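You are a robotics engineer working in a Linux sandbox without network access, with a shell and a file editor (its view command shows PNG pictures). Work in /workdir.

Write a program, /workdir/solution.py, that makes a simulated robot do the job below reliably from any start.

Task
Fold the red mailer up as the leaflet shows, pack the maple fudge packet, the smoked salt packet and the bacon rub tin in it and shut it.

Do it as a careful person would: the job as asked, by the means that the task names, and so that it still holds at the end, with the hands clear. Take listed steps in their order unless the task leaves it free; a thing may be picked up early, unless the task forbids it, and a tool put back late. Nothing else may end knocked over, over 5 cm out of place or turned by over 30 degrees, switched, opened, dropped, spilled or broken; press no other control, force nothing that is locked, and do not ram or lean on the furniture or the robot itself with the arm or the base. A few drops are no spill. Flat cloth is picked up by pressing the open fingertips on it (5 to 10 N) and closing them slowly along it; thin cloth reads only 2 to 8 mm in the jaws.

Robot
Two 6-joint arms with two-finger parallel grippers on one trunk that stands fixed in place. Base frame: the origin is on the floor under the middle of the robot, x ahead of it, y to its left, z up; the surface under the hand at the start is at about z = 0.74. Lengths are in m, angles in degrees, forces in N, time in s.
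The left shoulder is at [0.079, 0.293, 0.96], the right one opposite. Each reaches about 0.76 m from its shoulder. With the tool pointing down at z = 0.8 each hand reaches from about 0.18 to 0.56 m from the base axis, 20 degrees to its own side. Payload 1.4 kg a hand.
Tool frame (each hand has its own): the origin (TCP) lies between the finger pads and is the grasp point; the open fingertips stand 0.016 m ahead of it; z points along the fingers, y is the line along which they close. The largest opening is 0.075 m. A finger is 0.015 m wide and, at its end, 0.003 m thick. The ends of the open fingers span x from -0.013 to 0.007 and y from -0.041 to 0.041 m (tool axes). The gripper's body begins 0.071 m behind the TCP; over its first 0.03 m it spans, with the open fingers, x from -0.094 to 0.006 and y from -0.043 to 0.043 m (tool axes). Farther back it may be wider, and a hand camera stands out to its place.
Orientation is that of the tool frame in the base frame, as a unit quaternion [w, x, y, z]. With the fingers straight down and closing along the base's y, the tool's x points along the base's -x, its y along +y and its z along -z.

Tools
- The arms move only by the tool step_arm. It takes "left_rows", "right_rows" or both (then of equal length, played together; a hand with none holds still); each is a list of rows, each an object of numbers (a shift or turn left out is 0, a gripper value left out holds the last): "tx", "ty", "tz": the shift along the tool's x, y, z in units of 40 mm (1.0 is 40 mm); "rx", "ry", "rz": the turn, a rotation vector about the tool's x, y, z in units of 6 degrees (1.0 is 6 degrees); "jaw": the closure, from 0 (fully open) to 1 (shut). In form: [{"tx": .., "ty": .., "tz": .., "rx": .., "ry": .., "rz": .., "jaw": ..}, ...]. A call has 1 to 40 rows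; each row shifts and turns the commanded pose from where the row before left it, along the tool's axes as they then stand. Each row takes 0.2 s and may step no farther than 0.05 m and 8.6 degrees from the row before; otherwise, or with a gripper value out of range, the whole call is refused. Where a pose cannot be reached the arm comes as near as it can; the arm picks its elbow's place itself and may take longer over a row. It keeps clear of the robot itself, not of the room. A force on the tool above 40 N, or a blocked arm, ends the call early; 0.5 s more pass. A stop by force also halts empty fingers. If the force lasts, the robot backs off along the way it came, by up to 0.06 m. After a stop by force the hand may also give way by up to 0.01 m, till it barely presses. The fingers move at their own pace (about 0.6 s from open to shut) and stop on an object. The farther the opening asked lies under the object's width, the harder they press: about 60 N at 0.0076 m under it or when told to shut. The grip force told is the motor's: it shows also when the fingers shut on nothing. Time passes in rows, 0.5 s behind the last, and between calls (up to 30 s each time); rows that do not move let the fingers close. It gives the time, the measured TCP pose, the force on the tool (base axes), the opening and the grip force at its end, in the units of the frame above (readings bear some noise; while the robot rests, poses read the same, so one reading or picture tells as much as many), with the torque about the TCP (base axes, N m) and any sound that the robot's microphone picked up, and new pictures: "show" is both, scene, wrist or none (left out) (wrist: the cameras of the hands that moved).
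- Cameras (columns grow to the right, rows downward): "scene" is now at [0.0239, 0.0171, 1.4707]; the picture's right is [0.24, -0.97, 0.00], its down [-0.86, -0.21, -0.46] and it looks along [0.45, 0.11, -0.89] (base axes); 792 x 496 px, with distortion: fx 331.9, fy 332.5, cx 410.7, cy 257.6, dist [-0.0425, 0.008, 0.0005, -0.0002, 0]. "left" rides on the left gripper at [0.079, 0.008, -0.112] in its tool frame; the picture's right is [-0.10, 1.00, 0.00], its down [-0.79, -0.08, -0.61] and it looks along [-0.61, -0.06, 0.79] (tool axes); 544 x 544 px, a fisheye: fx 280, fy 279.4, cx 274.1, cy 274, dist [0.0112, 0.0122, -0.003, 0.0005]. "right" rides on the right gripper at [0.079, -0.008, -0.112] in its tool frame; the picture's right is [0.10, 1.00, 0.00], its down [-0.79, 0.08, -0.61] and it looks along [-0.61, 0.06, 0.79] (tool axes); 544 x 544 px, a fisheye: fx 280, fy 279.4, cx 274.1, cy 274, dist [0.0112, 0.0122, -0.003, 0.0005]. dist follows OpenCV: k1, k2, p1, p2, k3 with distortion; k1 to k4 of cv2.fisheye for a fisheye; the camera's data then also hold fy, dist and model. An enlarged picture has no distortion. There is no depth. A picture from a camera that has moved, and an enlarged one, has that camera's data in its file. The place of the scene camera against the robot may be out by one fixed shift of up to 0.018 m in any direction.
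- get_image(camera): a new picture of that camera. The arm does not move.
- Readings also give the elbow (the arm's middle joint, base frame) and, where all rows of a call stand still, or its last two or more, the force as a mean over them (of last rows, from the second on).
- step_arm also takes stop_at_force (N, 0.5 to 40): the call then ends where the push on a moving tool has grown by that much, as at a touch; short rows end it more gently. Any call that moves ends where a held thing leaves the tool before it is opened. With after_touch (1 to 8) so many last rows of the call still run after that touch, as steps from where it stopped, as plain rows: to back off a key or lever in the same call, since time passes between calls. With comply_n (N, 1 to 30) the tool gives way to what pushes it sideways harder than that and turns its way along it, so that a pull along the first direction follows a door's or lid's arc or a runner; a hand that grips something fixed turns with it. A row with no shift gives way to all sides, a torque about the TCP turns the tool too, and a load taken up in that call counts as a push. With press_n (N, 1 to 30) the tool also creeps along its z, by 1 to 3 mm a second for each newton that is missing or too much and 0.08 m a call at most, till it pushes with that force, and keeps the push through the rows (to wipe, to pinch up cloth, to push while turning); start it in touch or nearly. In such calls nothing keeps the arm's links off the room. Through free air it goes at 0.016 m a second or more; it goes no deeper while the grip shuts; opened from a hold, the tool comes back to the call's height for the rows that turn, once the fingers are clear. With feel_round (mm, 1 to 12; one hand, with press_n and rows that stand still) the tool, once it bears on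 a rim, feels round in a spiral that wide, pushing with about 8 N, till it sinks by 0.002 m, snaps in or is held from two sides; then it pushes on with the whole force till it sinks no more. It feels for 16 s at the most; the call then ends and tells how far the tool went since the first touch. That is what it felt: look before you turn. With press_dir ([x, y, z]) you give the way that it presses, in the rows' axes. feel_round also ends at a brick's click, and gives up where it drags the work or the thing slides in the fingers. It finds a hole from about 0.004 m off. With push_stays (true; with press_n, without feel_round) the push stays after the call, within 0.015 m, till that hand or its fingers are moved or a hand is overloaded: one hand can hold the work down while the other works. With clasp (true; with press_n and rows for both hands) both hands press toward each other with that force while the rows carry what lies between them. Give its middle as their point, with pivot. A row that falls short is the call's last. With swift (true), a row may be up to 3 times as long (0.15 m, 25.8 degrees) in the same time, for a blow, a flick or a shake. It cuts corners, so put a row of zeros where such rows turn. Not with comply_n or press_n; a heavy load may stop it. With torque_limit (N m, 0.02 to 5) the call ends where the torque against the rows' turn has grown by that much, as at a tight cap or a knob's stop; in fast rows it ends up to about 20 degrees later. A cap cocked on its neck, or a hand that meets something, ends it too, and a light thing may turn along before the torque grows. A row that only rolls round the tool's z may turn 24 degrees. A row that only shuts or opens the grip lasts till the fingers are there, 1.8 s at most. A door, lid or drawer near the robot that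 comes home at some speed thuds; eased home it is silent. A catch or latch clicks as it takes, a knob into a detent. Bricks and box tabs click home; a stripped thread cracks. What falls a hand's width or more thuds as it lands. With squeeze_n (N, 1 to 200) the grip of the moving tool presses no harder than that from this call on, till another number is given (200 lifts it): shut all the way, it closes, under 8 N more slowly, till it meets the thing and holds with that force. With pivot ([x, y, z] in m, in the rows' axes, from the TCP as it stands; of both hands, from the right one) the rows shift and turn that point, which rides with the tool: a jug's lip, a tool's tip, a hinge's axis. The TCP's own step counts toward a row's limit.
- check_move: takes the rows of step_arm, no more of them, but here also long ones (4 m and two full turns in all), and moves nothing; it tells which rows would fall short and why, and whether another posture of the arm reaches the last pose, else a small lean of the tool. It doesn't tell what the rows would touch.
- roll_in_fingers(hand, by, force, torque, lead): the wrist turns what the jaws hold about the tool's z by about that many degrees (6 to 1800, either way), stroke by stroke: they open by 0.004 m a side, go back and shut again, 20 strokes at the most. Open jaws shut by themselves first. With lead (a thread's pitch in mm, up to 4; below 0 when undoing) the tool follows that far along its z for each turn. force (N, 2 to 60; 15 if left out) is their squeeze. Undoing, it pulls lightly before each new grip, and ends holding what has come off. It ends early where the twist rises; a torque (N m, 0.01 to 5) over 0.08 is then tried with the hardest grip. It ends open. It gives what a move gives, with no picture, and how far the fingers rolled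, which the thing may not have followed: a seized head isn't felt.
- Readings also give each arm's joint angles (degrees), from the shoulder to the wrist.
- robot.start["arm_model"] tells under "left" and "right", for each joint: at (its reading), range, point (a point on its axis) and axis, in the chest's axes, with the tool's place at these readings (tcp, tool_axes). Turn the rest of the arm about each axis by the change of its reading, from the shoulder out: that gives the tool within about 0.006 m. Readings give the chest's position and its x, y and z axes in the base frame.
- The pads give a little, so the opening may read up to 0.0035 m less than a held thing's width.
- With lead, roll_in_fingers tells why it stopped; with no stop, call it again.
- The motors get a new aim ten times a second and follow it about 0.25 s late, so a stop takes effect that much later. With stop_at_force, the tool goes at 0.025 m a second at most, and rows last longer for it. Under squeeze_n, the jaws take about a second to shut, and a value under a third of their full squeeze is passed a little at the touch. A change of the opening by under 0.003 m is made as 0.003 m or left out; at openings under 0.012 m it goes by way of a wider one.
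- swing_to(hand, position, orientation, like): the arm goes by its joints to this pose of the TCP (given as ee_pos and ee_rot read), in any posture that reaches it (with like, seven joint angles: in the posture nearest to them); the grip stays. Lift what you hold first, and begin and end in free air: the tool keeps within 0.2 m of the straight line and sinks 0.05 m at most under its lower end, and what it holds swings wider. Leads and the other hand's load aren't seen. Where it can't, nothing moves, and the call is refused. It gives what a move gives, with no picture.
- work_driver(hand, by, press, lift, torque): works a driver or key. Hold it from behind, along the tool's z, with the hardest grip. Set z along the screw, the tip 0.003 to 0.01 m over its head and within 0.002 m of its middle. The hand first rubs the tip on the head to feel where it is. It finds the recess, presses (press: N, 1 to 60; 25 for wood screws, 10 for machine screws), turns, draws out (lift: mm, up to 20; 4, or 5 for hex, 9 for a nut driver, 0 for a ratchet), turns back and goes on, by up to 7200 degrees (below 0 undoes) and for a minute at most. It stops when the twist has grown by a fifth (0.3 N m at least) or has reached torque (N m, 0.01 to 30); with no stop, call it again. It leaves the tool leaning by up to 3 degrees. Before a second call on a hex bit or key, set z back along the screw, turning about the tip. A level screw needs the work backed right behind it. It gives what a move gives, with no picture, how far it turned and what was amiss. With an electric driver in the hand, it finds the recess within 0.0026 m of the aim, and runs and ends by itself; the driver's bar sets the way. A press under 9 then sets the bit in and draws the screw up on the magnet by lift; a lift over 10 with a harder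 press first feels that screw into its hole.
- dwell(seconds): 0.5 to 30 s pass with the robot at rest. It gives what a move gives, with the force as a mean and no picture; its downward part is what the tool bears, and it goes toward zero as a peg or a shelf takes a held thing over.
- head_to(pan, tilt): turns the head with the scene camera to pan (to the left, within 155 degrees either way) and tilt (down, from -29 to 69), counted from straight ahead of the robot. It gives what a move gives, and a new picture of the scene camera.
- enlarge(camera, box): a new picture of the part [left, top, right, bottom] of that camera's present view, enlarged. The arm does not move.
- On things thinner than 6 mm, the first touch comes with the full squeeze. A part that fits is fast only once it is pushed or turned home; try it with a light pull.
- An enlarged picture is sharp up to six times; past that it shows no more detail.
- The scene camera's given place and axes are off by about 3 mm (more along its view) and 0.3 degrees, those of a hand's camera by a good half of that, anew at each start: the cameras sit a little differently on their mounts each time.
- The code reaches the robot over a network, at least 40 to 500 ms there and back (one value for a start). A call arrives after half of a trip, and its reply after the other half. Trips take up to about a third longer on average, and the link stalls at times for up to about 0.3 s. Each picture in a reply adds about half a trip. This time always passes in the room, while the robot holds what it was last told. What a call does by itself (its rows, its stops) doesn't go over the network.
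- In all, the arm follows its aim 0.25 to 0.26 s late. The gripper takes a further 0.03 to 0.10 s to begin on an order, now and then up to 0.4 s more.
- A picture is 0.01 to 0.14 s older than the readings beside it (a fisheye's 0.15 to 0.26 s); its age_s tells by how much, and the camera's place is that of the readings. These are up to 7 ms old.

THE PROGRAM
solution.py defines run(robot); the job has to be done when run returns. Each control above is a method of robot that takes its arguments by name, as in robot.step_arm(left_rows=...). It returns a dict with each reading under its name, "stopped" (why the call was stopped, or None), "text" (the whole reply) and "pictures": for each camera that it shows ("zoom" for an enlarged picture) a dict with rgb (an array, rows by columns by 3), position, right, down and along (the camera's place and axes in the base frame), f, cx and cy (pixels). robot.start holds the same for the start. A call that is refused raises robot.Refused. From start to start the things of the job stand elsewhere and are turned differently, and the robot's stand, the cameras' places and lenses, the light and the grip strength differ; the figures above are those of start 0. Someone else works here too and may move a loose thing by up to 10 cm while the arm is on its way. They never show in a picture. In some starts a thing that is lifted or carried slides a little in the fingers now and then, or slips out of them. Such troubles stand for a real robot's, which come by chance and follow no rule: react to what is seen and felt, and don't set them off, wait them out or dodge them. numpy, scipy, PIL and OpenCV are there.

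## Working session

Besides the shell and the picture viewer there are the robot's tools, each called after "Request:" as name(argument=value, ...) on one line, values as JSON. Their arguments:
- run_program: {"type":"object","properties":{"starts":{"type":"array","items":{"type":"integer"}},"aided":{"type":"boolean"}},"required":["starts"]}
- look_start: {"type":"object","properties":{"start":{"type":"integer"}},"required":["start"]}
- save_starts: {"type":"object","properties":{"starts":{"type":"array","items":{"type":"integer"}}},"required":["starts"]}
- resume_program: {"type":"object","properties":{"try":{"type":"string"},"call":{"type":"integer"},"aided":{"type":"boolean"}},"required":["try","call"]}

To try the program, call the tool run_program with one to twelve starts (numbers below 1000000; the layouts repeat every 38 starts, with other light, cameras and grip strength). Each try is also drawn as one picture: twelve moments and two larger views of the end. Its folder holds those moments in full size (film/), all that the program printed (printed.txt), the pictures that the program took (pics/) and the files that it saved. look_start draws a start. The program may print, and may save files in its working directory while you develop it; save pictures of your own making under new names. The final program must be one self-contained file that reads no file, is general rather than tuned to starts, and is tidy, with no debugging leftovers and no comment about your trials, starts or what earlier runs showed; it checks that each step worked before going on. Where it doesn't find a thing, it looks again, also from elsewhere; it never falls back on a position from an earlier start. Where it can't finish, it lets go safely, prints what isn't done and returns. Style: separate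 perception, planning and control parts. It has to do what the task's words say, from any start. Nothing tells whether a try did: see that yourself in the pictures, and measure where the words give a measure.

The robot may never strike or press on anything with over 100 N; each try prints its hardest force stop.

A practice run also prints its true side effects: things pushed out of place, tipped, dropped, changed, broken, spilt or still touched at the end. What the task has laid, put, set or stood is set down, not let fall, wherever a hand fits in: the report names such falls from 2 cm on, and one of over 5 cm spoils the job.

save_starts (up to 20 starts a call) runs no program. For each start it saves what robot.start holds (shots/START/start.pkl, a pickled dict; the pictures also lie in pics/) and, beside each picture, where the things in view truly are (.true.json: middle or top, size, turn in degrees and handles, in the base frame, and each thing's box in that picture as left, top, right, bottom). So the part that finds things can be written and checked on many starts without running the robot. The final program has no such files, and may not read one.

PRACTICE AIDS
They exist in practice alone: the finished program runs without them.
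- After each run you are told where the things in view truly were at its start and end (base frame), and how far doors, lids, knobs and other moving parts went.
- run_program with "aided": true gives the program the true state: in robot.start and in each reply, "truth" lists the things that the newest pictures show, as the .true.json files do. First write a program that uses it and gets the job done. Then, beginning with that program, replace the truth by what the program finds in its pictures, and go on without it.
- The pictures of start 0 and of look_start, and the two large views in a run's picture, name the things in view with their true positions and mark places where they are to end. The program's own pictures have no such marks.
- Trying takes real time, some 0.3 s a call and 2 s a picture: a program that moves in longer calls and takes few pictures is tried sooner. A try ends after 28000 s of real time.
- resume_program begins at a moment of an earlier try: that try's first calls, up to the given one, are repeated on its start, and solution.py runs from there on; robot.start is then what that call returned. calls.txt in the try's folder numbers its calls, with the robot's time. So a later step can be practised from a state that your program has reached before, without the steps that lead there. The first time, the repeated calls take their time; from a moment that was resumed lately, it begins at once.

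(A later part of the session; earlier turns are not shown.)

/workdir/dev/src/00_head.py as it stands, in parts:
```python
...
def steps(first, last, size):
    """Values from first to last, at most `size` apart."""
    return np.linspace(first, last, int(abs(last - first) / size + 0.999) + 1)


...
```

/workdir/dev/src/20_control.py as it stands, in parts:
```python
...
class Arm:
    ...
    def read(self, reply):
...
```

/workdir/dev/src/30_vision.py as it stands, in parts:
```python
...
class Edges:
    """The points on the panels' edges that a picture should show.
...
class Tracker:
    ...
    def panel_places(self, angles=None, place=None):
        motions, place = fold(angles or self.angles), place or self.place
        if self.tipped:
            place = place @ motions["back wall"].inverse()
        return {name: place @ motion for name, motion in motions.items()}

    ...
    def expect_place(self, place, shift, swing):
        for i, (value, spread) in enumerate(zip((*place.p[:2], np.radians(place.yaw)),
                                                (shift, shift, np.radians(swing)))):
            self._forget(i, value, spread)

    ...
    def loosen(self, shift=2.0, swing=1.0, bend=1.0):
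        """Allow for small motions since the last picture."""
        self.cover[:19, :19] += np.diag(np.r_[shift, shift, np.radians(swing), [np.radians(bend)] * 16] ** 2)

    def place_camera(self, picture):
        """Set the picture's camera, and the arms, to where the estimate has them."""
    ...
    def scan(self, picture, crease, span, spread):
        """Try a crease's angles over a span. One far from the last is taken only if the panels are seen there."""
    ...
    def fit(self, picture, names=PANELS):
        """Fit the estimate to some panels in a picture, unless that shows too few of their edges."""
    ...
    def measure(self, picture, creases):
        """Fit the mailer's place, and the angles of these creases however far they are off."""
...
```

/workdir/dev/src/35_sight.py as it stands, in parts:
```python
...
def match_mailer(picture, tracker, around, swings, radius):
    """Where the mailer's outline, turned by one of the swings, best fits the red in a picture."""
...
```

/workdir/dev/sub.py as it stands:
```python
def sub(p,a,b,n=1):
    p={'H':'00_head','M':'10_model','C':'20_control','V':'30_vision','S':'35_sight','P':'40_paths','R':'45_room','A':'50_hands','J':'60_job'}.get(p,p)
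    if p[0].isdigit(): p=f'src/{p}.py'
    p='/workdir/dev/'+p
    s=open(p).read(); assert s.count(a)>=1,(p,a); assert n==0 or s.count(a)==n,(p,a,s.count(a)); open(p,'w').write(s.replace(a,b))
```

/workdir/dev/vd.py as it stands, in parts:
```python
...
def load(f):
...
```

```bash
cd /workdir/dev; cat src/35_sight.py src/50_hands.py
```

```text
class Grid:
    """Square cells on a level plane; the rows run along x and the columns along y."""

    def __init__(self, origin, shape, cell, height=0.0):
        self.origin, self.shape, self.cell, self.height = np.asarray(origin, float), shape, cell, height
        rows, columns = np.indices(shape)
        self.points = np.dstack([origin[0] + cell * rows, origin[1] + cell * columns, np.full(shape, height)])

    def cells(self, points):
        """The rows and columns of the cells nearest to these points."""
        index = np.round((points[..., :2] - self.origin) / self.cell).astype(int)
        return tuple(np.moveaxis(np.clip(index, 0, np.array(self.shape) - 1), -1, 0))

    def mask(self, polygons):
        mask = np.zeros(self.shape, np.uint8)
        for polygon in polygons:
            corners = (polygon[:, :2] - self.origin) / self.cell
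            cv2.fillPoly(mask, [np.round(corners[:, ::-1] * 16).astype(np.int32)], 1, shift=4)
        return mask

    def shadow(self, eye, points):
        """Where the eye sees these points on the plane."""
        return eye + (points - eye) * ((eye[2] - self.height) / (eye[2] - points[:, 2:]))

    def view(self, picture, image):
        return picture.sample(image, picture.project(self.points))

    def seen(self, picture, spheres):
        """Which cells the picture shows, clear of the arms."""
        hidden = hidden_by(spheres, picture.pose.p, self.points[::2, ::2].reshape(-1, 3))
        hidden = hidden.reshape(self.shape[0] // 2, -1).repeat(2, 0).repeat(2, 1)
        return picture.contains(picture.project(self.points)) & ~hidden

    def distances(self, mask):
        """How far each cell lies from the mask."""
        return cv2.distanceTransform((mask == 0).astype(np.uint8), cv2.DIST_L2, 5).clip(0, 1000) * self.cell


BENCH = Grid((-100, -800), (290, 400), 4.0)


def disc(radius):
    return cv2.getStructuringElement(cv2.MORPH_ELLIPSE, (2 * radius + 1, 2 * radius + 1))


def convex(points):
    """The corners of the convex hull of these points, going by x and y."""
    return points[cv2.convexHull(points[:, :2].astype(np.float32), returnPoints=False)[:, 0]]


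def mailer_mask(grid, eye, places):
    """The cells that the mailer's panels at these places hide from the eye."""
    outlines = [place(PANELS[name].outline) for name, place in places.items()]
    return cv2.morphologyEx(grid.mask([grid.shadow(eye, outline) for outline in outlines]), cv2.MORPH_CLOSE, disc(1))


def item_mask(grid, eye, item, place):
    """The cells that an item hides from the eye."""
    corners = place(np.vstack([item.outline, item.outline + Item.HEIGHT * Z]))
    return grid.mask([convex(grid.shadow(eye, corners))])


def match_mailer(picture, tracker, around, swings, radius):
    """Where the mailer's outline, turned by one of the swings, best fits the red in a picture."""
    evidence = np.where(BENCH.view(picture, picture.redness) > RED, 1, -1) * BENCH.seen(picture, tracker.spheres())
    best = (-1.0, around)
    for swing in swings:
        place = Pose.flat(*around.p[:2], around.yaw + swing)
        inside = mailer_mask(BENCH, picture.pose.p, tracker.panel_places(place=place))
        fringe = cv2.dilate(inside, disc(5))
        left, top, width, height = cv2.boundingRect(fringe)
        template = (2.0 * inside - fringe)[top:top + height, left:left + width]
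        scores = cv2.matchTemplate(evidence.astype(np.float32), template.astype(np.float32), cv2.TM_CCORR) / fringe.sum()
        rows, columns = np.indices(scores.shape)
        scores[np.hypot(rows - top, columns - left) * BENCH.cell > radius] = -1
        _, score, _, (column, row) = cv2.minMaxLoc(scores)
        if score > best[0]:
            best = (score, place.shifted(BENCH.cell * vec(row - top, column - left, 0)))
    return best[1]


def tints(colours):
    """The red and the blue of colours against their green, as logarithms."""
    logs = np.log(colours + 10)
    return logs[..., [0, 2]] - logs[..., [1]]


def contrast(image):
    return np.sqrt((np.array(np.gradient(image, axis=(0, 1))) ** 2).sum((0, 3)))


def table_tint(colours):
    """The tint that this light and camera give to the grey of the table."""
    tint = tints(colours[colours.sum(-1) > 120])
    tint = tint[np.linalg.norm(tint, axis=-1) < 0.35]
    return np.median(tint, 0) if len(tint) else np.zeros(2)


def item_evidence(colours, grey, item):
    """From 0 to 1, how far each colour leans from grey toward the item's."""
    tint = tints(colours) - grey
    along = tint @ unit(item.tint)
    match = np.clip((along / (np.linalg.norm(tint, axis=-1) + 1e-6) - 0.8) / 0.1, 0, 1)
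    return (match * np.clip((along - 0.05) / (0.3 * norm(item.tint)), 0, 1)).astype(np.float32)


def item_sightings(picture, spheres, item, region):
    """The points of a region that look most like the item, each with the table's tint."""
    colours, seen = BENCH.view(picture, picture.rgb), BENCH.seen(picture, spheres)
    grey, eye = table_tint(colours[seen & region]), picture.pose.p
    evidence = item_evidence(colours, grey, item) * seen
    ring = disc(17).astype(np.float32)
    ring[3:-3, 3:-3] -= disc(14)
    score = cv2.blur(evidence, (9, 9)) - 2 * cv2.filter2D(evidence, -1, ring / ring.sum())
    score = cv2.blur(score, (3, 3)) * region
    for _ in range(2):
        _, best, _, (column, row) = cv2.minMaxLoc(score)
        if best > 0.1:
            point = BENCH.points[row, column]
            yield point + (eye - point) * vec(1, 1, 0) * Item.HEIGHT / 2 / eye[2], grey
        cv2.circle(score, (column, row), 15, 0, -1)


def fit_item(picture, spheres, item, near, grey=None, radius=24):
    """The item's place within a radius of a point, from its tint and the rim of its top, and how well that fits."""
    half = 52 + radius
    grid = Grid(near[:2] - half, (2 * half, 2 * half), 1.0, near[2] + Item.HEIGHT)
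    colours, seen = grid.view(picture, picture.rgb), grid.seen(picture, spheres)
    if seen.mean() < 0.2:
        return Pose(near), 0.0
    evidence = (2 * item_evidence(colours, table_tint(colours[seen]) if grey is None else grey, item) - 0.6) * seen
    edges = np.tanh(contrast(cv2.GaussianBlur(np.log(colours + 20), (0, 0), 1.0)) / 0.15) * seen

    def best_of(yaws):
        fits = []
        for yaw in yaws:
            place, core = Pose(near, turn(Z, yaw)), np.s_[radius:-radius, radius:-radius]
            body, top = item_mask(grid, picture.pose.p, item, place), grid.mask([place(item.outline)])
            rim = cv2.morphologyEx(top, cv2.MORPH_GRADIENT, disc(1))
            layers = (evidence, (2.0 * body - cv2.dilate(body, disc(4))) / body.sum()), (edges, rim / rim.sum())
            scores = sum(cv2.matchTemplate(image.astype(np.float32), template[core].astype(np.float32), cv2.TM_CCORR)
                         for image, template in layers)
            _, score, _, (column, row) = cv2.minMaxLoc(scores)
            fits.append((score, place.shifted(vec(row - radius, column - radius, 0))))
        return max(fits, key=lambda fit: fit[0])

    score, place = best_of([0] if item.round else range(0, 180, 8))
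    if not item.round:
        score, place = best_of(place.yaw + np.arange(-6, 6.1, 1.5))
    return place, score


class Table:
    """Where the table top is, and what stands on it besides the things of the job."""

    ROBOT_EDGE = 195.0

    def __init__(self, picture, spheres, covered):
        """`covered` marks the cells that the mailer hides."""
        colours = BENCH.view(picture, picture.rgb)
        seen = BENCH.seen(picture, spheres) & (BENCH.points[..., 0] > self.ROBOT_EDGE)
        logs, covered = np.log(colours + 20), cv2.dilate(covered, disc(3))
        shore = (cv2.dilate(covered, disc(7)) > covered) & seen
        grey = np.linalg.norm(tints(colours) - table_tint(colours[shore]), axis=2) < 0.16
        even = cv2.morphologyEx((seen & grey & (contrast(logs) < 0.09)).astype(np.uint8), cv2.MORPH_OPEN, disc(2))
        count, patches = cv2.connectedComponents(even, connectivity=4)
        brightness, bare = logs.mean(2), np.zeros(BENCH.shape, np.uint8)
        usual = np.median(brightness[shore & (even > 0)])
        for patch in (patches == label for label in range(1, count)):
            if (patch & shore).sum() > 30 and abs(np.median(brightness[patch & shore]) - usual) < 0.3:
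                bare[patch] = 1
        self.top = BENCH.mask([convex(BENCH.points[bare > 0])])
        clear = cv2.morphologyEx(bare | covered, cv2.MORPH_CLOSE, disc(3))
        things = cv2.morphologyEx(self.top & ~clear & seen, cv2.MORPH_OPEN, disc(10))
        self.things = cv2.dilate(things, disc(5)) & self.top & ~clear
        self._from_things, self._from_edge = BENCH.distances(self.things), BENCH.distances(1 - self.top)

    def room(self, points):
        """How far these points lie from the things that stand on the table."""
        return self._from_things[BENCH.cells(points)]

    def support(self, points):
        """How far these points lie inside the table's edge."""
        return self._from_edge[BENCH.cells(points)]


class Sight:
    """Takes the pictures and keeps the estimates of the mailer, the items and the table."""

    def __init__(self, robot, arms):
        self.robot, self.tracker = robot, Tracker(arms)
        self.overview, self.table, self.items = None, None, {}

    def picture(self, camera):
        picture = Picture(camera, self.robot.get_image(camera=camera)["pictures"][camera])
        self.tracker.place_camera(picture)
        if camera == "scene":
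            self.overview = picture
        return picture

    def close_up(self, points, margin=10):
        """An enlarged picture of the scene around these points."""
        self.tracker.place_camera(self.overview)
        pixels, size = self.overview.project(points), self.overview.size
        low, high = pixels.min(0) - margin, pixels.max(0) + margin
        half = size / 2 * np.clip(((high - low) / size).max(), 1 / 6, 1)
        middle = np.clip((low + high) / 2, half, size - half)
        box = [int(v) for v in (*(middle - half), *(middle + half))]
        picture = Picture("scene", self.robot.enlarge(camera="scene", box=box)["pictures"]["zoom"])
        self.tracker.place_camera(picture)
        return picture

    def mailer_picture(self):
        places = self.tracker.panel_places()
        return self.close_up(np.vstack([place(PANELS[name].outline) for name, place in places.items()]), 16)

    def find_mailer(self, creases=(), anywhere=False):
        """Search for the mailer, around its last place or on the whole table. Some creases may have moved."""
        picture, tracker = self.picture("scene"), self.tracker
        before = tracker.snapshot()
        place, span, radius = (Pose.flat(400, 0, 0), 180, 450) if anywhere else (tracker.place, 48, 140)
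        for swings in (np.arange(-span, span + 1, 6), np.arange(-6, 7, 2), np.arange(-2, 3)):
            place = match_mailer(picture, tracker, place, swings, radius)
        tracker.expect_place(place, 10, 3)
        if tracker.fit(picture, tracker.steady(creases)) and tracker.measure(self.mailer_picture(), creases):
            return True
        tracker.restore(before)
        tracker.place_camera(picture)
        return False

    def look(self, hand, *creases):
        """Refine the estimate with a hand's camera; search anew if the mailer is not where it was."""
        self.tracker.loosen()
        picture = self.picture(hand)
        if not self.tracker.measure(picture, creases) and self.find_mailer(creases):
            self.tracker.measure(picture, creases)

    def measure(self, *creases):
        """Find the mailer's place anew, and the angles of these creases however far they are off."""
        self.tracker.loosen(4, 2)
        if not (self.tracker.measure(self.mailer_picture(), creases) or self.find_mailer(creases)
                or self.find_mailer(creases, anywhere=True)):
            raise Setback("the mailer is not to be seen")

    def map_table(self):
        tracker, picture = self.tracker, self.overview
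        tracker.place_camera(picture)
        self.table = Table(picture, tracker.spheres(), mailer_mask(BENCH, picture.pose.p, tracker.panel_places()))

    def find_item(self, item, picture):
        """Search the table for an item, as far as a picture shows it."""
        spheres, region = self.tracker.spheres(), cv2.dilate(self.table.top, disc(3)) & ~self.table.things
        for near, grey in item_sightings(picture, spheres, item, region > 0):
            closer = self.close_up(near + 70 * np.array([X, -X, Y, -Y]), 0) if picture.camera == "scene" else picture
            place, score = fit_item(closer, spheres, item, near, grey)
            if score > 0.95:
                self.items[item] = place
                return True
        self.items.pop(item, None)
        return False

    def check_item(self, item, picture, radius=24):
        """Refine an item's place with a picture, if that shows it where it was."""
        place, score = fit_item(picture, self.tracker.spheres(), item, self.items[item].p, None, radius)
        if score > 0.65:
            self.items[item] = place
        return score > 0.65


# ==========================================================================================
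# Control: what the hands can do
# ==========================================================================================

class Hands:
    """Moves the hands, by default in the mailer's frame, and holds the mailer with one of them."""

    def __init__(self, body, sight):
        self.body, self.sight, self.tracker = body, sight, sight.tracker
        self.holder, self.grip = None, None

    def arm(self, side):
        return self.body.arms[SIDE_NAME[side]]

    def room(self, held=None):
        return Room(self.sight, self.body.arms, held)

    def move(self, side, ways, frame=None, **pace):
        frame = frame or self.tracker.place
        self.body.move(SIDE_NAME[side], [way.seen_from(frame) for way in ways], **pace)

    def lag(self, side):
        """How far a hand stays behind the end of its last way, in the mailer's frame."""
        arm = self.arm(side)
        return self.tracker.place.R.T @ (arm.goal.p - arm.pose.p)

    def check_lag(self, side, most):
        if norm(self.lag(side)) > most:
            raise Setback("the card does not give way as it should")

    def travel(self, side, way, frame=None, held=None):
        """Take a hand through free air to a way."""
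        way = way.seen_from(frame or self.tracker.place)
        self.body.travel(SIDE_NAME[side], self.room(held).journey(self.arm(side), way))

    def come_to(self, side, way):
        """Take a hand to a way in free air, and there correct its place by its own camera."""
        for _ in range(3):
            before = self.tracker.place
            self.travel(side, way)
            self.sight.look(SIDE_NAME[side])
            if norm(self.tracker.place.p - before.p) < 30:
                return

    @staticmethod
    def resting_way(side):
        """Where a hand leaves the view of the table free, in the world's frame."""
        return Way(Pose((290, -side * 400, 210), turn(Z, -90) @ stance(side, 10, 0, -60)))

    def stand_by(self, *sides):
        for side in sides:
            if norm(self.arm(side).goal.p - self.resting_way(side).pose.p) > 40:
                self.travel(side, self.resting_way(side), WORLD)

    def withdraw(self, side, *shifts, width=None, frame=None):
        """Ease off and leave along these shifts."""
        here = Way((frame or self.tracker.place).inverse() @ self.arm(side).goal)
        ways = [slack(here, width=width)] + [slack(here, shift) for shift in np.cumsum(shifts, 0)]
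        self.move(side, ways, frame, step=18, rest=0)

    def back_off(self):
        """After a mishap, open both hands and draw them out along their fingers."""
        for side in sorted((LEFT, RIGHT), key=lambda side: side == self.holder):
            arm = self.arm(side)
            try:
                if norm(arm.goal.p - self.resting_way(side).pose.p) > 40:
                    width = min(arm.width + 30, OPEN) if arm.width > 1 else None
                    self.withdraw(side, -35 * arm.goal.R[:, 2], 45 * unit(Z - arm.goal.R[:, 2]), width=width, frame=WORLD)
                    self.stand_by(side)
            except Blocked:
                continue
        self.holder = self.grip = None

    def press(self, side, spot, R, force):
        """Hold the flat card down with the fingertips."""
        touch = Way(standing_on(vec(*spot, CARD), R), width=0)
        self.come_to(side, slack(touch, 75 * Z))
        self.move(side, [slack(touch, 8 * Z), touch, Way(touch.pose, -force * Z)], step=10)
        self.tracker.tipped = False

    def drag(self, item, shift):
        """Slide an item, or without one the flat mailer, with a fingertip on its top. The shift is in the world's frame."""
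        def top():
            return self.sight.items[item](Item.HEIGHT * Z) if item else self.tracker.place(BLANK_MIDDLE(CARD * Z))

        point = top()
        tip, ease = easiest(self.body.arms, fingertips(),
                            lambda tip: [tip.way(at) for at in (point, point + 45 * Z, point + shift)])
        if ease < -5:
            raise Setback("no hand reaches that far")
        side, force = tip.side, 2.5 * unit(shift) - 5 * Z
        self.stand_by(-side)
        self.travel(side, tip.way(point + 60 * Z), WORLD)
        if item:
            self.look_at(item, side)
        else:
            self.sight.look(SIDE_NAME[side])
        point = top()
        self.move(side, [tip.way(point + 8 * Z), tip.way(point), tip.way(point, -5 * Z), tip.way(point, force),
                         tip.way(point + shift, force), tip.way(point + shift, -5 * Z)], WORLD, step=8)
        self.withdraw(side, 50 * Z, frame=WORLD)
        self.stand_by(side)

    def check_pinch(self, side, name):
        if not 1 < self.arm(side).width < 7:
            raise Setback(f"the {name} is not between the fingers")

    def pinch(self, grip, down=0.0):
        """Hold the mailer by its front wall."""
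        side = grip.side
        if self.grip != grip:
            self.let_go()
            self.stand_by(-side)
            slant = -31 * cos(min(self.tracker.angles["front wall"], 90)) * Y
            self.come_to(side, slack(grip.pinch(90, height=95), slant, 72))
            self.holder, self.grip = side, grip
            self.move(side, [slack(grip.pinch(90, height=height), slant) for height in (70, grip.height)], rest=2)
            self.move(side, [grip.pinch(90, width=0)], rest=3, squeeze_n=200)
            self.check_pinch(side, "front wall")
            self.tracker.expect_angle("front wall", 89, 2)
        if down:
            self.move(side, [grip.pinch(88, down)], rest=2)

    def hold_down(self, side):
        """Hold the mailer with the fingertips on the top of a rolled wall."""
        if self.holder != side or self.grip or norm(self.lag(side)) > 15:
            self.let_go()
            hold = wall_top_way(side)
            self.come_to(side, slack(hold, 35 * Z + side * 30 * X))
            self.holder = side
            self.move(side, [slack(hold, 12 * Z + side * 5 * X), slack(hold), hold], step=8, rest=2)

    def let_go(self):
        """Take the hand that holds the mailer off it, and aside."""
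        side = self.holder
        if self.grip:
            self.move(side, [self.grip.pinch(90), self.grip.pinch(90, width=50)], rest=1)
        if side:
            self.withdraw(side, (75 if self.grip else 50) * Z)
            self.holder = self.grip = None
            self.stand_by(side)

    def look_at(self, item, side):
        """Correct an item's place by the camera of a hand that is above it."""
        picture = self.sight.picture(SIDE_NAME[side])
        if not (self.sight.check_item(item, picture) or self.sight.find_item(item, picture)):
            raise Setback(f"the {item.name} is not where it was")

    def pick_up(self, item, grasp):
        """Take an item off the table, after a look at it from right above."""
        sight, side = self.sight, grasp.side
        for _ in range(3):
            before = sight.items[item]
            self.travel(side, grasp.way(55, OPEN), before)
            self.look_at(item, side)
            place = sight.items[item] = item.nearest_alike(sight.items[item], before)
            if norm(place.p - before.p) < 20 and abs(wrap(place.yaw - before.yaw)) < 15:
                break
            if self.room(item).grasp_ease(grasp, place) < -2:
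                raise Setback(f"the {item.name} has been moved")
        self.move(side, [grasp.way(height, min(item.width + 28, OPEN)) for height in (35, 0)], place, step=10, rest=2)
        self.move(side, [grasp.way(0, 0)], place, rest=5, squeeze_n=15)
        self.check_hold(side, item)
        self.move(side, [grasp.way(40)], place, step=10)
        self.check_hold(side, item)

    def check_hold(self, side, item):
        if abs(self.arm(side).width + 1.5 - item.width) > 4.5:
            raise Setback(f"the {item.name} is not in the fingers")

    def set_down(self, item, grasp, place, height, play):
        """Carry the item to above a place, let it down there, and open the fingers by some play."""
        side, touch = grasp.side, grasp.way().seen_from(place)
        self.travel(side, slack(touch, height * Z), WORLD, item)
        self.check_hold(side, item)
        self.move(side, [slack(touch, 8 * Z), Way(touch.pose, -2 * Z)], WORLD, step=10, rest=2)
        self.move(side, [Way(touch.pose, width=self.arm(side).width + play)], WORLD, rest=2, squeeze_n=200)
        self.sight.items[item] = Pose((*place.p[:2], 0), turn(Z, place.yaw))
        self.withdraw(side, 30 * unit(Z - touch.pose.R[:, 2]), (height - 25) * Z, frame=WORLD)
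```

```bash
cd /workdir/dev; cat src/45_room.py devtail.py
```

```text
# ==========================================================================================
# Planning: grips, places and journeys in the room
# ==========================================================================================

BLANK = np.vstack([points for points, _, _ in EDGE_SAMPLES.values()])
BLANK_MIDDLE = Pose(60 * Y)
FRONT_CORNERS = np.array([(-148, -60, 0), (148, -60, 0)])


def rectangle(left, right, near, far):
    return np.array([(left, near, 0), (right, near, 0), (right, far, 0), (left, far, 0)], float)


def panel_cloud(outline, spacing=12.0):
    """Points all over a panel."""
    points = np.array(list(itertools.product(*(steps(low, high, spacing) for low, high in
                                               zip(outline.min(0) + 1e-3, outline.max(0) - 1e-3)))))
    return points[inside_outline(points, outline)]


PANEL_CLOUDS = {name: panel_cloud(panel.outline) for name, panel in PANELS.items()}

# The table space that the mailer and the hands need while it lies flat, and once its walls stand.
FLAT_ZONE = [convex(BLANK), rectangle(0, 215, 130, 240)]
BOX_ZONE = [rectangle(-285, 285, -70, 110), rectangle(-150, 150, -125, 0)]


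def easiest(arms, options, ways_of):
    """The option whose ways lie farthest from the limits of the arm on its side, and that ease."""
    best, most = None, -np.inf
    for option in options:
        ease = arms[SIDE_NAME[option.side]].ease(ways_of(option), most)
        if ease > most:
            best, most = option, ease
    return best, most


def biting_grip(arms, place, grips):
    """The easiest of these grips for raising the front wall of a blank at this place, and its ease."""
    def ways_of(grip):
        ways = [grip.pinch(118, 6, 0, 35), grip.bite(0, OPEN, 21, 7, width=OPEN), grip.bite(0, OPEN, 21, width=OPEN),
                grip.bite(28, 66, 21, 2, 5.5, 66), grip.pinch(90, 0, OPEN, 90)]
        return [way.seen_from(place) for way in ways]

    return easiest(arms, grips, ways_of)


def working_place(table, yaw, zone):
    """The place in front of the robot where the table bears the mailer and leaves the zone free."""
    borne = np.vstack([rectangle(-80, 80, -40, 40), rectangle(-215, 215, -8, 10)])
    rim = np.vstack([np.linspace(polygon, np.roll(polygon, 1, 0), 12).reshape(-1, 3) for polygon in zone])

    def cost(place):
        lack = max(20 - table.room(place(rim)).min(), 0) + np.maximum(12 - table.support(place(borne)), 0).mean()
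        return 10 * lack + abs(place.p[0] - 400) + 2 * abs(place.p[1])

    return min((Pose.flat(x, y, yaw) for x in range(310, 431, 5) for y in range(-60, 61, 20)), key=cost)


def route(table, first, last):
    """Places of the mailer from one to another, on a way that gives room to what stands on the table."""
    twist = (first @ BLANK_MIDDLE).twist_to(last @ BLANK_MIDDLE)
    shares = np.linspace(0, 1, int(max(norm(twist[:3]) / 30, np.degrees(norm(twist[3:])) / 9)) + 2)

    def room(place):
        return min(table.room(place(BLANK)).min(), place(FRONT_CORNERS)[:, 0].min() - Arm.STAND_CORNER[0])

    def places(bow):
        return [(first @ BLANK_MIDDLE).nudged(twist * share).shifted(bow * min(1, 4 * share, 4 - 4 * share))
                @ BLANK_MIDDLE.inverse() for share in shares]

    def cost(bow):
        lack = max(max(wanted - room(place), 50 - table.support(place(BLANK_MIDDLE.p)), 0) for place in places(bow))
        return 20 * lack + norm(bow)

    wanted = min(20, room(first) + 8, room(last) + 8)
    return places(min((vec(x, y, 0) for x in range(-100, 61, 20) for y in (-60, 0, 60)), key=cost))


def farthest_carry(arms, places, favourite):
    """The grip on the front wall that takes the mailer farthest along these places, and those it gets to."""
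    for count in range(len(places), 1, -1):
        def ways_of(grip):
            return [grip.pinch(90, width=2).seen_from(place) for place in places[:count]] + [
                grip.pinch(90, width=OPEN, height=90).seen_from(place) for place in (places[0], places[count - 1])]

        for grips in ([favourite], front_grips()):
            grip, ease = easiest(arms, grips, ways_of)
            if ease > (2 if count > 2 else -3):
                return grip, places[:count]
    raise Setback("no hand reaches the front wall")


def swept(tracker, places):
    """The polygons that the mailer covers at these places."""
    return [panel(PANELS[name].outline) for place in places for name, panel in tracker.panel_places(place=place).items()]


class Room:
    """What the arms have to keep clear of, as it is seen now."""

    MARGIN, THINGS_HEIGHT = 25.0, 300.0

    def __init__(self, sight, arms, held=None):
        self.arms, self.held = arms, held
        clouds = [place(PANEL_CLOUDS[name]) for name, place in sight.tracker.panel_places().items()]
        clouds += [place(item.outline + Item.HEIGHT * Z) for item, place in sight.items.items() if item is not held]
        foot = BENCH.points[cv2.morphologyEx(sight.table.things, cv2.MORPH_GRADIENT, disc(1)) > 0][::8]
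        clouds += [foot + height * Z for height in steps(0, self.THINGS_HEIGHT, 25)]
        self.points = cKDTree(np.vstack(clouds))

    def clearance(self, arm, q, width):
        """How far an arm in this posture is from everything else."""
        centres, radii = arm.spheres(q, width)
        if self.held:
            centres = np.vstack([centres, arm.forward(q)[0](np.outer([-22, 0, 22], X) - 8 * Z)])
            radii = np.r_[radii, 22, 22, 22]
        other_centres, other_radii = next(other for other in self.arms.values() if other is not arm).spheres()
        other = (np.linalg.norm(centres[:, None] - other_centres, axis=2) - other_radii).min(1)
        return float((np.minimum.reduce([self.points.query(centres)[0], centres[:, 2], other]) - radii).min())

    def journey(self, arm, way):
        """Ways through free air that end in this one: straight there if that is clear, else around."""
        width = max(arm.width, way.width or 0)
        first, last = arm.goal_q, arm.solve(way.pose)[0]
        ends = [self.clearance(arm, q, width) for q in (first, last)]

        def lack(stops):
            legs = list(zip([first] + stops, stops + [last]))
            path = np.vstack([np.linspace(a, b, int(np.degrees(np.abs(b - a).max()) / 3) + 2) for a, b in legs])
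            gone = np.degrees([np.abs(path - q).max(1) for q in (first, last)])
            wanted = np.minimum(self.MARGIN, (np.array(ends)[:, None] - 2 + 0.5 * gone).min(0))
            return max(needed - self.clearance(arm, q, width) for q, needed in zip(path, wanted))

        def aside(pose, shift):
            return arm.solve(pose.shifted(shift))[0]

        outward, best = np.sign(arm.chain.points[0][1]) * Y, (lack([]), [])
        for size, direction in itertools.product((50, 100, 160), (Z, unit(Z - X), unit(Z + outward), outward, -X)):
            if best[0] <= 0:
                break
            leave, arrive = aside(arm.goal, size * direction), aside(way.pose, size * direction)
            for stops in ([arrive], [leave], [leave, arrive]):
                best = min(best, (lack(stops), stops), key=lambda option: max(option[0], 0))
        if best[1] or best[0] > 0: print('   journey', arm.name, len(best[1]), round(best[0]), np.round(ends))  #dev
        return [Way(arm.forward(q)[0]) for q in best[1]] + [way]

    def grasp_ease(self, grasp, place, least=0.0):
        """How easily a hand takes an item at a place in this grasp, or sets it down there."""
        arm, ways = self.arms[SIDE_NAME[grasp.side]], [grasp.way(height, 66).seen_from(place) for height in (0, 55)]
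        ease = arm.ease(ways, least)
        if ease < least:
            return ease
        for way in ways:
            centres, radii = arm.spheres(arm.solve(way.pose)[0], way.width)
            ease = min(ease, 2 * (self.points.query(centres)[0] - radii).min() + 16)
        return ease


def parking_spots(sight, item, zone, side):
    """Points of the table outside the zone where an item may be left, the best ones for a hand first."""
    spots = BENCH.points[::3, ::3].reshape(-1, 3)
    gaps = [BENCH.distances(BENCH.mask(zone))[BENCH.cells(spots)] - item.length / 2 - 28,
            sight.table.support(spots) - 42, sight.table.room(spots) - 120]
    gaps += [np.linalg.norm(spots - place.p, axis=1) - 100 for other, place in sight.items.items() if other is not item]
    lack = np.maximum(-np.min(gaps, 0), 0)
    order = np.argsort(8 * lack + np.linalg.norm(spots - vec(430, -side * 350, 0), axis=1))
    return spots[order[lack[order] < lack.min() + 10]]


def parking(room, sight, item, zone):
    """A grasp for an item and a place outside the zone from where it can be packed later, if there is one."""
    here = sight.items[item]
    grasps = [Grasp(side, heading, lean) for side in (LEFT, RIGHT) for heading in headings(item)
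              for lean in (20, 0, -20, 35, 44)]
    eases = {grasp: room.grasp_ease(grasp, here) for grasp in grasps}
    grasps.sort(key=lambda grasp: -min(eases[grasp], 12))
    for least, side in itertools.product((8, 1), (LEFT, RIGHT) if here.p[1] > 0 else (RIGHT, LEFT)):
        own = [grasp for grasp in grasps if grasp.side == side and eases[grasp] >= least][:4]
        for spot, grasp, heading in itertools.product(parking_spots(sight, item, zone, side)[:120:6], own,
                                                      (180, 155, 205, 130, 230, 90, 270)):
            place = Pose.flat(*spot[:2], heading - grasp.heading)
            if room.grasp_ease(grasp, place, least) >= least and any(
                    room.grasp_ease(later, place, least) >= least for later in packing_grasps(item)):
                return grasp, place
    return None

# ---------------------------------------------------------------- development harness
import os, sys, pickle, time, re, traceback, io
np.set_printoptions(precision=0, suppress=True, linewidth=200)
def variant(): return int(re.search(r'start(\d+)', os.path.basename(os.getcwd())).group(1)) // 38
def abbr(n): return ''.join(w[0] for w in n.split())
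class Proxy:
    def __init__(s, robot):
        s._r, s.start, s.Refused, s.calls, s.truth, s.clock = robot, robot.start, robot.Refused, 0, {}, 0
        s._see(robot.start)
    def _see(s, r):
        s.clock = r.get('clock', s.clock)
        if 'left_width' in r: s.last = r
        if r.get('pictures'): s.fresh = set()
        for t in r.get('truth', []): s.truth[t['name'].replace('red mailer ', '')] = t; s.fresh.add(t['name'].replace('red mailer ', ''))
    fresh = set()
    def __getattr__(s, n):
        f = getattr(s._r, n)
        def g(**kw):
            s.calls += 1; r = f(**kw); s._see(r)
            for l in r['text'].split('\n'):
                if re.search('sound|heard|leant|click|thud|out of reach', l): print('   TEXT', s.calls, l[:220])
            if r.get('stopped'): print('   STOPPED', s.calls, where(), r['stopped'][:70], r['left_contact_force'], r['right_contact_force'])
            if n in ('get_image', 'enlarge') and JOB:
                J = JOB[0]; d = dict(list(r['pictures'].values())[0]); d['rgb'] = cv2.imencode('.jpg', d['rgb'], [1, 97, cv2.IMWRITE_JPEG_SAMPLING_FACTOR, 0x111111])[1]
                pickle.dump(dict(camera=kw['camera'], data=d, state=state_of(J), truth=dict(s.truth), fresh=s.fresh, where=where()), open(f'p{s.calls:03d}.pkl', 'wb'))
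            return r
        return g
def where():
    return '>'.join(f'{f.name}' for f in traceback.extract_stack() if hasattr(Job, f.name) and f.name not in ('achieve', '__init__') or hasattr(Hands, f.name) and f.name != '__init__')[-60:]
JOB = []; MISSED = {}; AT = None
def state_of(J):
    o = dict(tipped=J.tracker.tipped, state=J.tracker.state.copy(), cover=J.tracker.cover.copy(), arms={}, calls=J.robot.calls)
    for h, a in J.body.arms.items():
        o['arms'][h] = {k: ((v.p, v.R) if isinstance(v, Pose) else v) for k, v in vars(a).items() if k != 'chain'}
    o['items'] = {i.name: (p.p, p.R) for i, p in J.sight.items.items()}
    return o
def set_state(J, o):
    J.tracker.state, J.tracker.cover, J.robot.calls, J.tracker.tipped = o['state'], o['cover'], o['calls'], o.get('tipped', False)
    for h, a in J.body.arms.items():
        for k, v in o['arms'][h].items(): setattr(a, k, Pose(*v) if isinstance(v, tuple) else v)
    J.sight.items = {i: Pose(*o['items'][i.name]) for i in ITEMS if i.name in o['items']}
    J.sight.table = Table.__new__(Table); vars(J.sight.table).update(o['table'])
    J.packed = set(ITEMS) if RESUME[1] in ('pack', 'wings', 'flaps') else set()
    J.hands.holder = o['holder']; J.hands.grip = J.HOLDING_GRIPS[o['holder']] if o['grip'] else None
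def true_angles(J): return {n: t['now'] for n, t in J.robot.truth.items() if n in PANELS and 'now' in t}
SHOWN = {}
def say(J, tag): print(f'[{J.robot.calls} {J.robot.clock:.0f}s] {tag}')
def changes(J):
    o = []
    for n, v in sorted(true_angles(J).items(), key=lambda t: CREASES.index(t[0])):
        if abs(v - SHOWN.get(n, 0)) > 2.5: SHOWN[n] = v; o.append(f'{abbr(n)}={v:.0f}')
    m = J.robot.truth.get('red mailer')
    if m:
        now = vec(m['centre'][0] * 1000, m['centre'][1] * 1000, m['yaw'], m['tilt'])
        if np.abs(now - SHOWN.get('place', 0)).max() > 3.5: SHOWN['place'] = now; o.append(f'at{now}')
    return ' '.join(o)
def note(J, tag):
    if J.robot.truth and J.sight.overview and NOTES:
        J.sight.mailer_picture()
        if J.tracker.angles['right inner wall'] > 50 and J.tracker.angles['left inner wall'] > 50:
            J.sight.close_up(J.tracker.place(np.array([[-70, -40, 90], [70, 30, 150.]])))
    P = J.tracker.place; s = ''
    for h, a in J.body.arms.items():
        e = P.R.T @ (a.pose.p - a.goal.p)
        if norm(e) > (13 if a.load[2] < -9 else 6): s += f' {h[0]}err{e}'
    say(J, f'  {tag}: {changes(J)}{s}')
def item_note(J, item):
    P = J.tracker.place.inverse() @ J.sight.items[item]; s = f'  {item.name} at {P.p[:2]} {P.yaw:.0f}'
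    t, m = J.robot.truth.get(item.name), J.robot.truth.get('red mailer')
    if t and m and norm(P.p) < 120:
        T = Pose.flat(m['centre'][0] * 1000, m['centre'][1] * 1000, m['yaw']).inverse() @ Pose.flat(t['centre'][0] * 1000, t['centre'][1] * 1000, t['yaw'])
        s += f' TRUE {T.p[:2]} {T.yaw:.0f} z{t["centre"][2] * 1000 - 740:.0f} tilt {t.get("tilt", 0):.0f}'
    say(J, s)
Job.note, Job.say, Job.item_note = note, say, item_note
_measure = Sight.measure
def measure(s, *creases):
    _measure(s, *creases); J = JOB[0]; T = true_angles(J)
    bad = [f'{abbr(n)}~{J.angle(n):.0f}' + (f'(TRUE {T[n]:.0f})' if n in J.robot.fresh and abs(J.angle(n) - T[n]) > 6 else '') for n in CREASES
           if n in creases or n in T and n in J.robot.fresh and abs(J.angle(n) - T[n]) > 9]
    c = changes(J)
    if bad or c: say(J, f'  measured {" ".join(bad)}{" tipped" * J.tracker.tipped} | {c}')
Sight.measure = measure
_check = Sight.check_item
def check_item(s, item, picture, *a):
    r = _check(s, item, picture, *a); J = JOB[0]
    if not r:
        print('   check_item failed', J.robot.calls, item.name, picture.camera, round(fit_item(picture, s.tracker.spheres(), item, s.items[item].p)[1], 2))
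        t, m = J.robot.truth.get(item.name), J.robot.truth.get('red mailer')
        if t and m and picture.camera == 'scene' and norm(vec(*t['centre']) - m['centre']) < .085: print('   CHEAT'); return True
    return r
Sight.check_item = check_item
_fit = Tracker.fit
def fit(s, p, *a):
    r = _fit(s, p, *a)
    if s.share < .6: print('   fit', JOB[0].robot.calls, p.camera, round(s.share, 2), where()[-30:])
    return r
Tracker.fit = fit
_solve = Arm.solve
def solve(s, pose, q=None):
    q, m = _solve(s, pose, q)
    if m > 3 and sys._getframe(1).f_code.co_name.startswith('rows') and MISSED.get(JOB[0].robot.calls, 0) + 10 < m + 9:
        MISSED[JOB[0].robot.calls] = m + 30; print('   MISS', s.name, round(m), pose.p.round(), np.degrees(q).round(), where()[-40:])
    return q, m
Arm.solve = solve
def checkpoint(J, name):
    pickle.dump(dict(state_of(J), start={k: v for k, v in J.first.items() if k != 'pictures'}, overview=J.sight.overview.data, truth=J.robot.truth, table=vars(J.sight.table),
                     holder=J.hands.holder, grip=J.hands.grip is not None), open(f'c_{name}.pkl', 'wb'))
    print('===', name, 'call', J.robot.calls)
def run(robot):
    sys.stdout = open('log.txt', 'w', buffering=1); t0 = time.time()
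    robot = Proxy(robot); stages = list(STAGES)
    if RESUME:
        o = pickle.load(open(f'/workdir/runs/{RESUME[0]}/c_{RESUME[1]}.pkl', 'rb')); robot.start = o['start']; robot.truth = o['truth']
    J = Job(robot); J.first = robot.start; JOB.append(J)
    if RESUME:
        set_state(J, o); J.sight.overview = Picture('scene', o['overview'])
        stages = stages[[n for n, f in stages].index(RESUME[1]) + 1:]
        if AT:
            p = pickle.load(open(f'/workdir/runs/{RESUME[0]}/p{AT:03d}.pkl', 'rb')); set_state(J, {**o, **p['state']}); robot.truth = p['truth']
    try:
        for n, f in stages:
            f(J); checkpoint(J, n)
            if n == STOP: break
    except Failure as e: print('FAILURE', e)
    except Exception: traceback.print_exc(file=sys.stdout)
    note(J, f'end real {time.time() - t0:.0f} cpu {time.process_time():.0f}')
```

```bash
cd /workdir/dev; cat v4.py vd.py t5.py sub.py; grep -n 'fit ' ../runs/056_start350/log.txt | head -20; ls ../runs/056_start350/*.pkl | wc -l
```

```text
exec(open('/workdir/dev/vd.py').read())
import sys
ims=[]
for a in sys.argv[1:]:
    f,*cs=a.split(':');tr,p,T=load(f'/workdir/runs/{f}.pkl');cs=[n for c in cs for n in CREASES if ''.join(w[0] for w in n.split())==c]
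    if cs:
        tr.loosen(4,2);r=tr.measure(p,cs);print(f,r,tr.fits,tr.tipped,round(tr.share,2),{k:(round(tr.angles[k]),round(T.get(k,-99))) for k in cs})
    im=overlay(tr,p) if cs else p.data['rgb'][...,::-1].copy();im=cv2.resize(im,(792,496)) if im.shape[0]!=544 else np.hstack([cv2.resize(im,(496,496)),np.zeros((496,296,3),np.uint8)])
    cv2.putText(im,f,(5,20),0,.6,(0,255,255),2);ims.append(im)
save(ims)
exec(open('/workdir/dev/base.py').read())
def load(f):
    o=pickle.load(open(f,'rb'));n=int(f.split('_start')[1].split('/')[0])%38
    st=pickle.load(open(f'/workdir/shots/{n}/start.pkl','rb'));arms={h:Arm(h,st) for h in HANDS}
    for h,a in arms.items():
        for k,v in o['state']['arms'][h].items(): setattr(a,k,Pose(*v) if isinstance(v,tuple) else v)
    tr=Tracker(arms);tr.state,tr.cover=o['state']['state'].copy(),o['state']['cover'].copy()
    tr.tipped=o['state'].get('tipped',False)
    if o['data']['rgb'].ndim<3: o['data']['rgb']=cv2.imdecode(o['data']['rgb'],1)
    p=Picture(o['camera'],o['data']);tr.place_camera(p)
    return tr,p,{k:t['now'] for k,t in o['truth'].items() if k in PANELS and 'now' in t}
exec(open('/workdir/dev/vd.py').read())
import sys,multiprocessing as mp,re
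AB={''.join(w[0] for w in n.split()):n for n in CREASES}
def one(a):
    f,cs,old=a
    tr,p,T=load(f);o=pickle.load(open(f,'rb'))
    r=tr.measure(p,cs)
    return f,r,[(c,old[c],round(tr.angles[c]),round(T.get(c,0)),c in o['fresh']) for c in cs]
if __name__=='__main__':
    jobs=[]
    for d in sorted(sum((glob.glob(f'/workdir/runs/{g}') for g in sys.argv[2:]),[])):
        for l in open(d+'/log.txt'):
            m=re.match(r'\[(\d+) \d+s\]   measured (.*?)\|',l)
            if m and glob.glob(f'{d}/p{int(m[1]):03d}.pkl'):
                old={AB[a]:int(v) for a,v in re.findall(r'(\w+)~(-?\d+)',m[2])}
                cs=[c for c in old if 'wall top' not in c][:3]
                if 'back wall' in cs and 'front wall' in cs: cs=['back wall','front wall']
                if cs and re.search(sys.argv[1],' '.join(cs)): jobs.append((f'{d}/p{int(m[1]):03d}.pkl',cs,old))
    print(len(jobs))
    with mp.Pool(2) as P:
        n=0
        for f,r,v in P.imap(one,jobs):
            bad=[x for x in v if abs(x[1]-x[2])>6 or x[4] and abs(x[2]-x[3])>9]
            if bad or not r: print(f[14:-4],r,bad,flush=True)
def sub(p,a,b,n=1):
    p={'H':'00_head','M':'10_model','C':'20_control','V':'30_vision','S':'35_sight','P':'40_paths','R':'45_room','A':'50_hands','J':'60_job'}.get(p,p)
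    if p[0].isdigit(): p=f'src/{p}.py'
    p='/workdir/dev/'+p
    s=open(p).read(); assert s.count(a)>=1,(p,a); assert n==0 or s.count(a)==n,(p,a,s.count(a)); open(p,'w').write(s.replace(a,b))
10:   fit 43 left 0.53 ld_front_wall>raise_front_wall
12:   fit 51 left 0.56 ld_front_wall>raise_front_wall
13:   fit 51 left 0.42 ld_front_wall>raise_front_wall
29:   fit 102 scene 0.55 fold_back_wall>measured
34:   fit 118 scene 0.11 fold_back_wall>measured
44:   fit 140 right 0.6 for>shift_mailer>pinch>come_to
82:   fit 249 scene 0.28 fold_side>lid_clears
83:   fit 251 scene 0.55 fold_side>lid_clears
84:   fit 253 scene 0.55 fold_side>lid_clears
102:   fit 290 scene 0.28 fold_side
103:   fit 292 scene 0.43 fold_side
104:   fit 294 scene 0.54 fold_side
107:   fit 295 scene 0.45 fold_side
108:   fit 297 scene 0.51 fold_side
157
```

```bash
cd /workdir/dev; sed -n 76,125p ../runs/056_start350/log.txt | cut -c1-170
python - <<'E'
from sub import sub
sub('V','''    def scan(self, picture, crease, span, spread):
        """Try a crease's angles over a span. One far from the last is taken only if the panels are seen there."""
        angles, spheres, steady = self.angles, self.spheres(), self.steady([crease])
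        self.place_camera(picture)

        def score(angle):
            edges = Edges(picture, self.panel_places({**angles, crease: angle}), spheres)
            evidence, change = edges.evidence(picture), (angle - angles[crease]) / spread
''','''    def scan(self, picture, crease):
        """Try a crease's angles. One far from the last is taken only if the panels are seen there."""
        angles, spheres, steady = self.angles, self.spheres(), self.steady([crease])
        least = 0 if crease == "back wall" else -44 if "ear" in crease else -20
        most = min(angles[crease] + 36, 132) if crease == "front wall" else 132
        self.place_camera(picture)

        def score(angle):
            edges = Edges(picture, self.panel_places({**angles, crease: angle}), spheres)
            evidence, change = edges.evidence(picture), (angle - angles[crease]) / 8
''')
sub('V','max(steps(*span, 4), key=score)','max(steps(least, most, 4), key=score)')
sub('V','''self.scan(picture, crease, (0 if crease == "back wall" else -44 if "ear" in crease else -20, 132), 8)''','self.scan(picture, crease)')
E
python v4.py 056_start421/p006:fw
```

```text
[242 648s]   stroked 8.6 z7:  rerr[  1. -16.  -7.]
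   TEXT 243 heard: click, click
   STOPPED 243 fold_side>squeeze_wall>move>move stopped in row 1 (right hand): the force on the tool passed its limit  [0.5, 1.2, 1.7] [-0.7, -0.5, 5.1]
While trying to fold the right side: stopped in row 1 (right hand): the force on the tool passed its limit at 40 N (the readings are from after the stop); the commanded p
   journey right 1 -2 [  5. 171.]
=== side_r call 248
   fit 249 scene 0.28 fold_side>lid_clears
   fit 251 scene 0.55 fold_side>lid_clears
   fit 253 scene 0.55 fold_side>lid_clears
[253 666s]   measured bw~89 l~-5 lfe~95(TRUE 84) llw~-0 rwt~92(TRUE 82) | lfe=84 rwt=82 riw=98 at[366.  23. -90.   0.]
[253 666s] fold the left side
[254 666s]   measured lfe~95(TRUE 84) low~0 liw~-4 rwt~93(TRUE 82) | 
[255 666s]   measured fw~89 lfe~95(TRUE 84) rwt~93(TRUE 82) | 
   journey right 1 -8 [171.  45.]
[264 695s] carried 1 50 3 to [400.   0.   0.] -90
[265 695s]   measured lfe~95(TRUE 84) rwt~93(TRUE 82) | fw=91 at[404.   0. -90.   0.]
[272 711s]   wedged: low=5 at[394.  -4. -89.   3.]
[274 717s]   outer up: lfe=90 low=90 lwt=5 liw=4 lerr[ 8. -3.  4.]
[276 722s]   half rolled: low=87 lwt=93 liw=18 lerr[ -6. -13. -10.]
[278 726s]   rolled: fw=88 lwt=96 liw=65 lerr[11. -7.  5.]
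[280 730s]   pinched 8.6: low=90 lwt=70 liw=110 lerr[  1. -10.  -2.]
[283 736s]   stroked 8.6 z7:  lerr[ -0. -20.  -7.]
   STOPPED 284 fold_side>squeeze_wall>move>move stopped in row 1 (left hand): the force on the tool passed its limit a [-1.4, 0.6, 5.3] [-1.8, -0.6, 1.6]
While trying to fold the left side: stopped in row 1 (left hand): the force on the tool passed its limit at 40 N (the readings are from after the stop); the commanded pos
   journey left 1 -2 [  5. 169.]
[289 754s] fold the left side
   fit 290 scene 0.28 fold_side
   fit 292 scene 0.43 fold_side
   fit 294 scene 0.54 fold_side
While trying to fold the left side: the mailer is not to be seen
[294 754s] fold the left side
   fit 295 scene 0.45 fold_side
   fit 297 scene 0.51 fold_side
[299 754s]   measured low~90 lwt~55(TRUE 77) liw~127 rbe~99(TRUE 90) rwt~93(TRUE 82) | lwt=77 liw=102 at[377. -25. -88.   0.]
[305 779s]   pinched 8.6:  lerr[-0. -8. -4.] rerr[3. 0. 6.]
[309 786s]   stroked 8.6 z7:  lerr[ -2. -16.  -7.] rerr[3. 0. 6.]
   STOPPED 310 fold_side>squeeze_wall>move>move stopped in row 1 (left hand): the force on the tool passed its limit a [-1.0, 2.4, 6.5] [-0.9, 0.1, 0.6]
While trying to fold the left side: stopped in row 1 (left hand): the force on the tool passed its limit at 40 N (the readings are from after the stop); the commanded pos
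   journey left 1 -2 [ 17. 169.]
[312 796s] fold the left side
[313 796s]   measured low~90 lwt~58(TRUE 81) liw~132 rwt~93(TRUE 82) | lwt=81 liw=99
[319 811s]   pinched 8.6: at[376. -32. -89.   0.]
[323 818s]   stroked 8.6 z9: 
   STOPPED 324 fold_side>squeeze_wall>move>move stopped in row 1 (left hand): the force on the tool passed its limit a [0.9, 2.4, 6.1] [-0.2, 0.3, 0.2]
While trying to fold the left side: stopped in row 1 (left hand): the force on the tool passed its limit at 41 N (the readings are from after the stop); the commanded pos
   journey left 1 -2 [ 18. 169.]
[326 828s] fold the left side
[327 828s]   measured low~90 lwt~59(TRUE 82) liw~132 rwt~93(TRUE 82) | 
[333 844s]   pinched 8.6: at[375. -36. -90.   0.]
[337 850s]   stroked 8.8 z10: 
056_start421/p006 True [244] False 0.99 {'front wall': (0, 0)}
```

```bash
cd /workdir/dev; cat > t7.py <<'E'
exec(open('/workdir/dev/vd.py').read())
import sys
def test(run,a,b,cs,lo):
    tr,p,T=load(f'/workdir/runs/{run}/p{a:03d}.pkl');_,q,_=load(f'/workdir/runs/{run}/p{b:03d}.pkl')
    place=tr.place;o=[str(place.p[:2].round())]
    for swings in (np.arange(-48,49,6), np.arange(-6, 7, 2), np.arange(-2, 3)): place=match_mailer(p,tr,place,swings,140)
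    o+=[str(place.p[:2].round()),round(place.yaw)]
    tr.expect_place(place,10,3);r=tr.fit(p,tr.steady(cs));o+=[r,round(tr.share,2),str(tr.place.p[:2].round()),round(tr.place.yaw)]
    if lo: tr.loosen(*lo)
    r=tr.measure(q,cs);o+=[r,round(tr.share,2),str(tr.place.p[:2].round()),round(tr.place.yaw)]
    print(run,a,lo,*o)
for lo in (None,(6,2),(10,3)):
    test('056_start350',291,292,['left outer wall','left inner wall'],lo)
    test('056_start350',293,294,['left outer wall','left inner wall'],lo)
    test('056_start350',296,297,['left outer wall','left inner wall'],lo)
    test('056_start350',250,251,['back wall','lid','left lid wing'],lo)
E
python t7.py
```

```text
056_start350 291 None [389.  -4.] [369. -28.] -88 True 0.85 [366. -26.] -87 False 0.48 [366. -26.] -87
056_start350 293 None [389.  -4.] [369. -28.] -88 True 0.84 [366. -26.] -87 True 0.74 [365. -27.] -87
056_start350 296 None [389.  -4.] [369. -28.] -88 True 0.85 [366. -26.] -87 False 0.46 [366. -26.] -87
056_start350 250 None [386.   1.] [350.  21.] -90 True 0.92 [355.  22.] -90 True 0.7 [354.  21.] -90
056_start350 291 (6, 2) [389.  -4.] [369. -28.] -88 True 0.85 [366. -26.] -87 True 0.89 [364. -28.] -87
056_start350 293 (6, 2) [389.  -4.] [369. -28.] -88 True 0.84 [366. -26.] -87 True 0.85 [364. -28.] -87
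056_start350 296 (6, 2) [389.  -4.] [369. -28.] -88 True 0.85 [366. -26.] -87 True 0.87 [364. -28.] -87
056_start350 250 (6, 2) [386.   1.] [350.  21.] -90 True 0.92 [355.  22.] -90 True 0.86 [352.  21.] -90
056_start350 291 (10, 3) [389.  -4.] [369. -28.] -88 True 0.85 [366. -26.] -87 True 0.89 [364. -28.] -87
056_start350 293 (10, 3) [389.  -4.] [369. -28.] -88 True 0.84 [366. -26.] -87 True 0.86 [364. -28.] -87
056_start350 296 (10, 3) [389.  -4.] [369. -28.] -88 True 0.85 [366. -26.] -87 True 0.88 [364. -28.] -87
056_start350 250 (10, 3) [386.   1.] [350.  21.] -90 True 0.92 [355.  22.] -90 True 0.86 [352.  22.] -90
```

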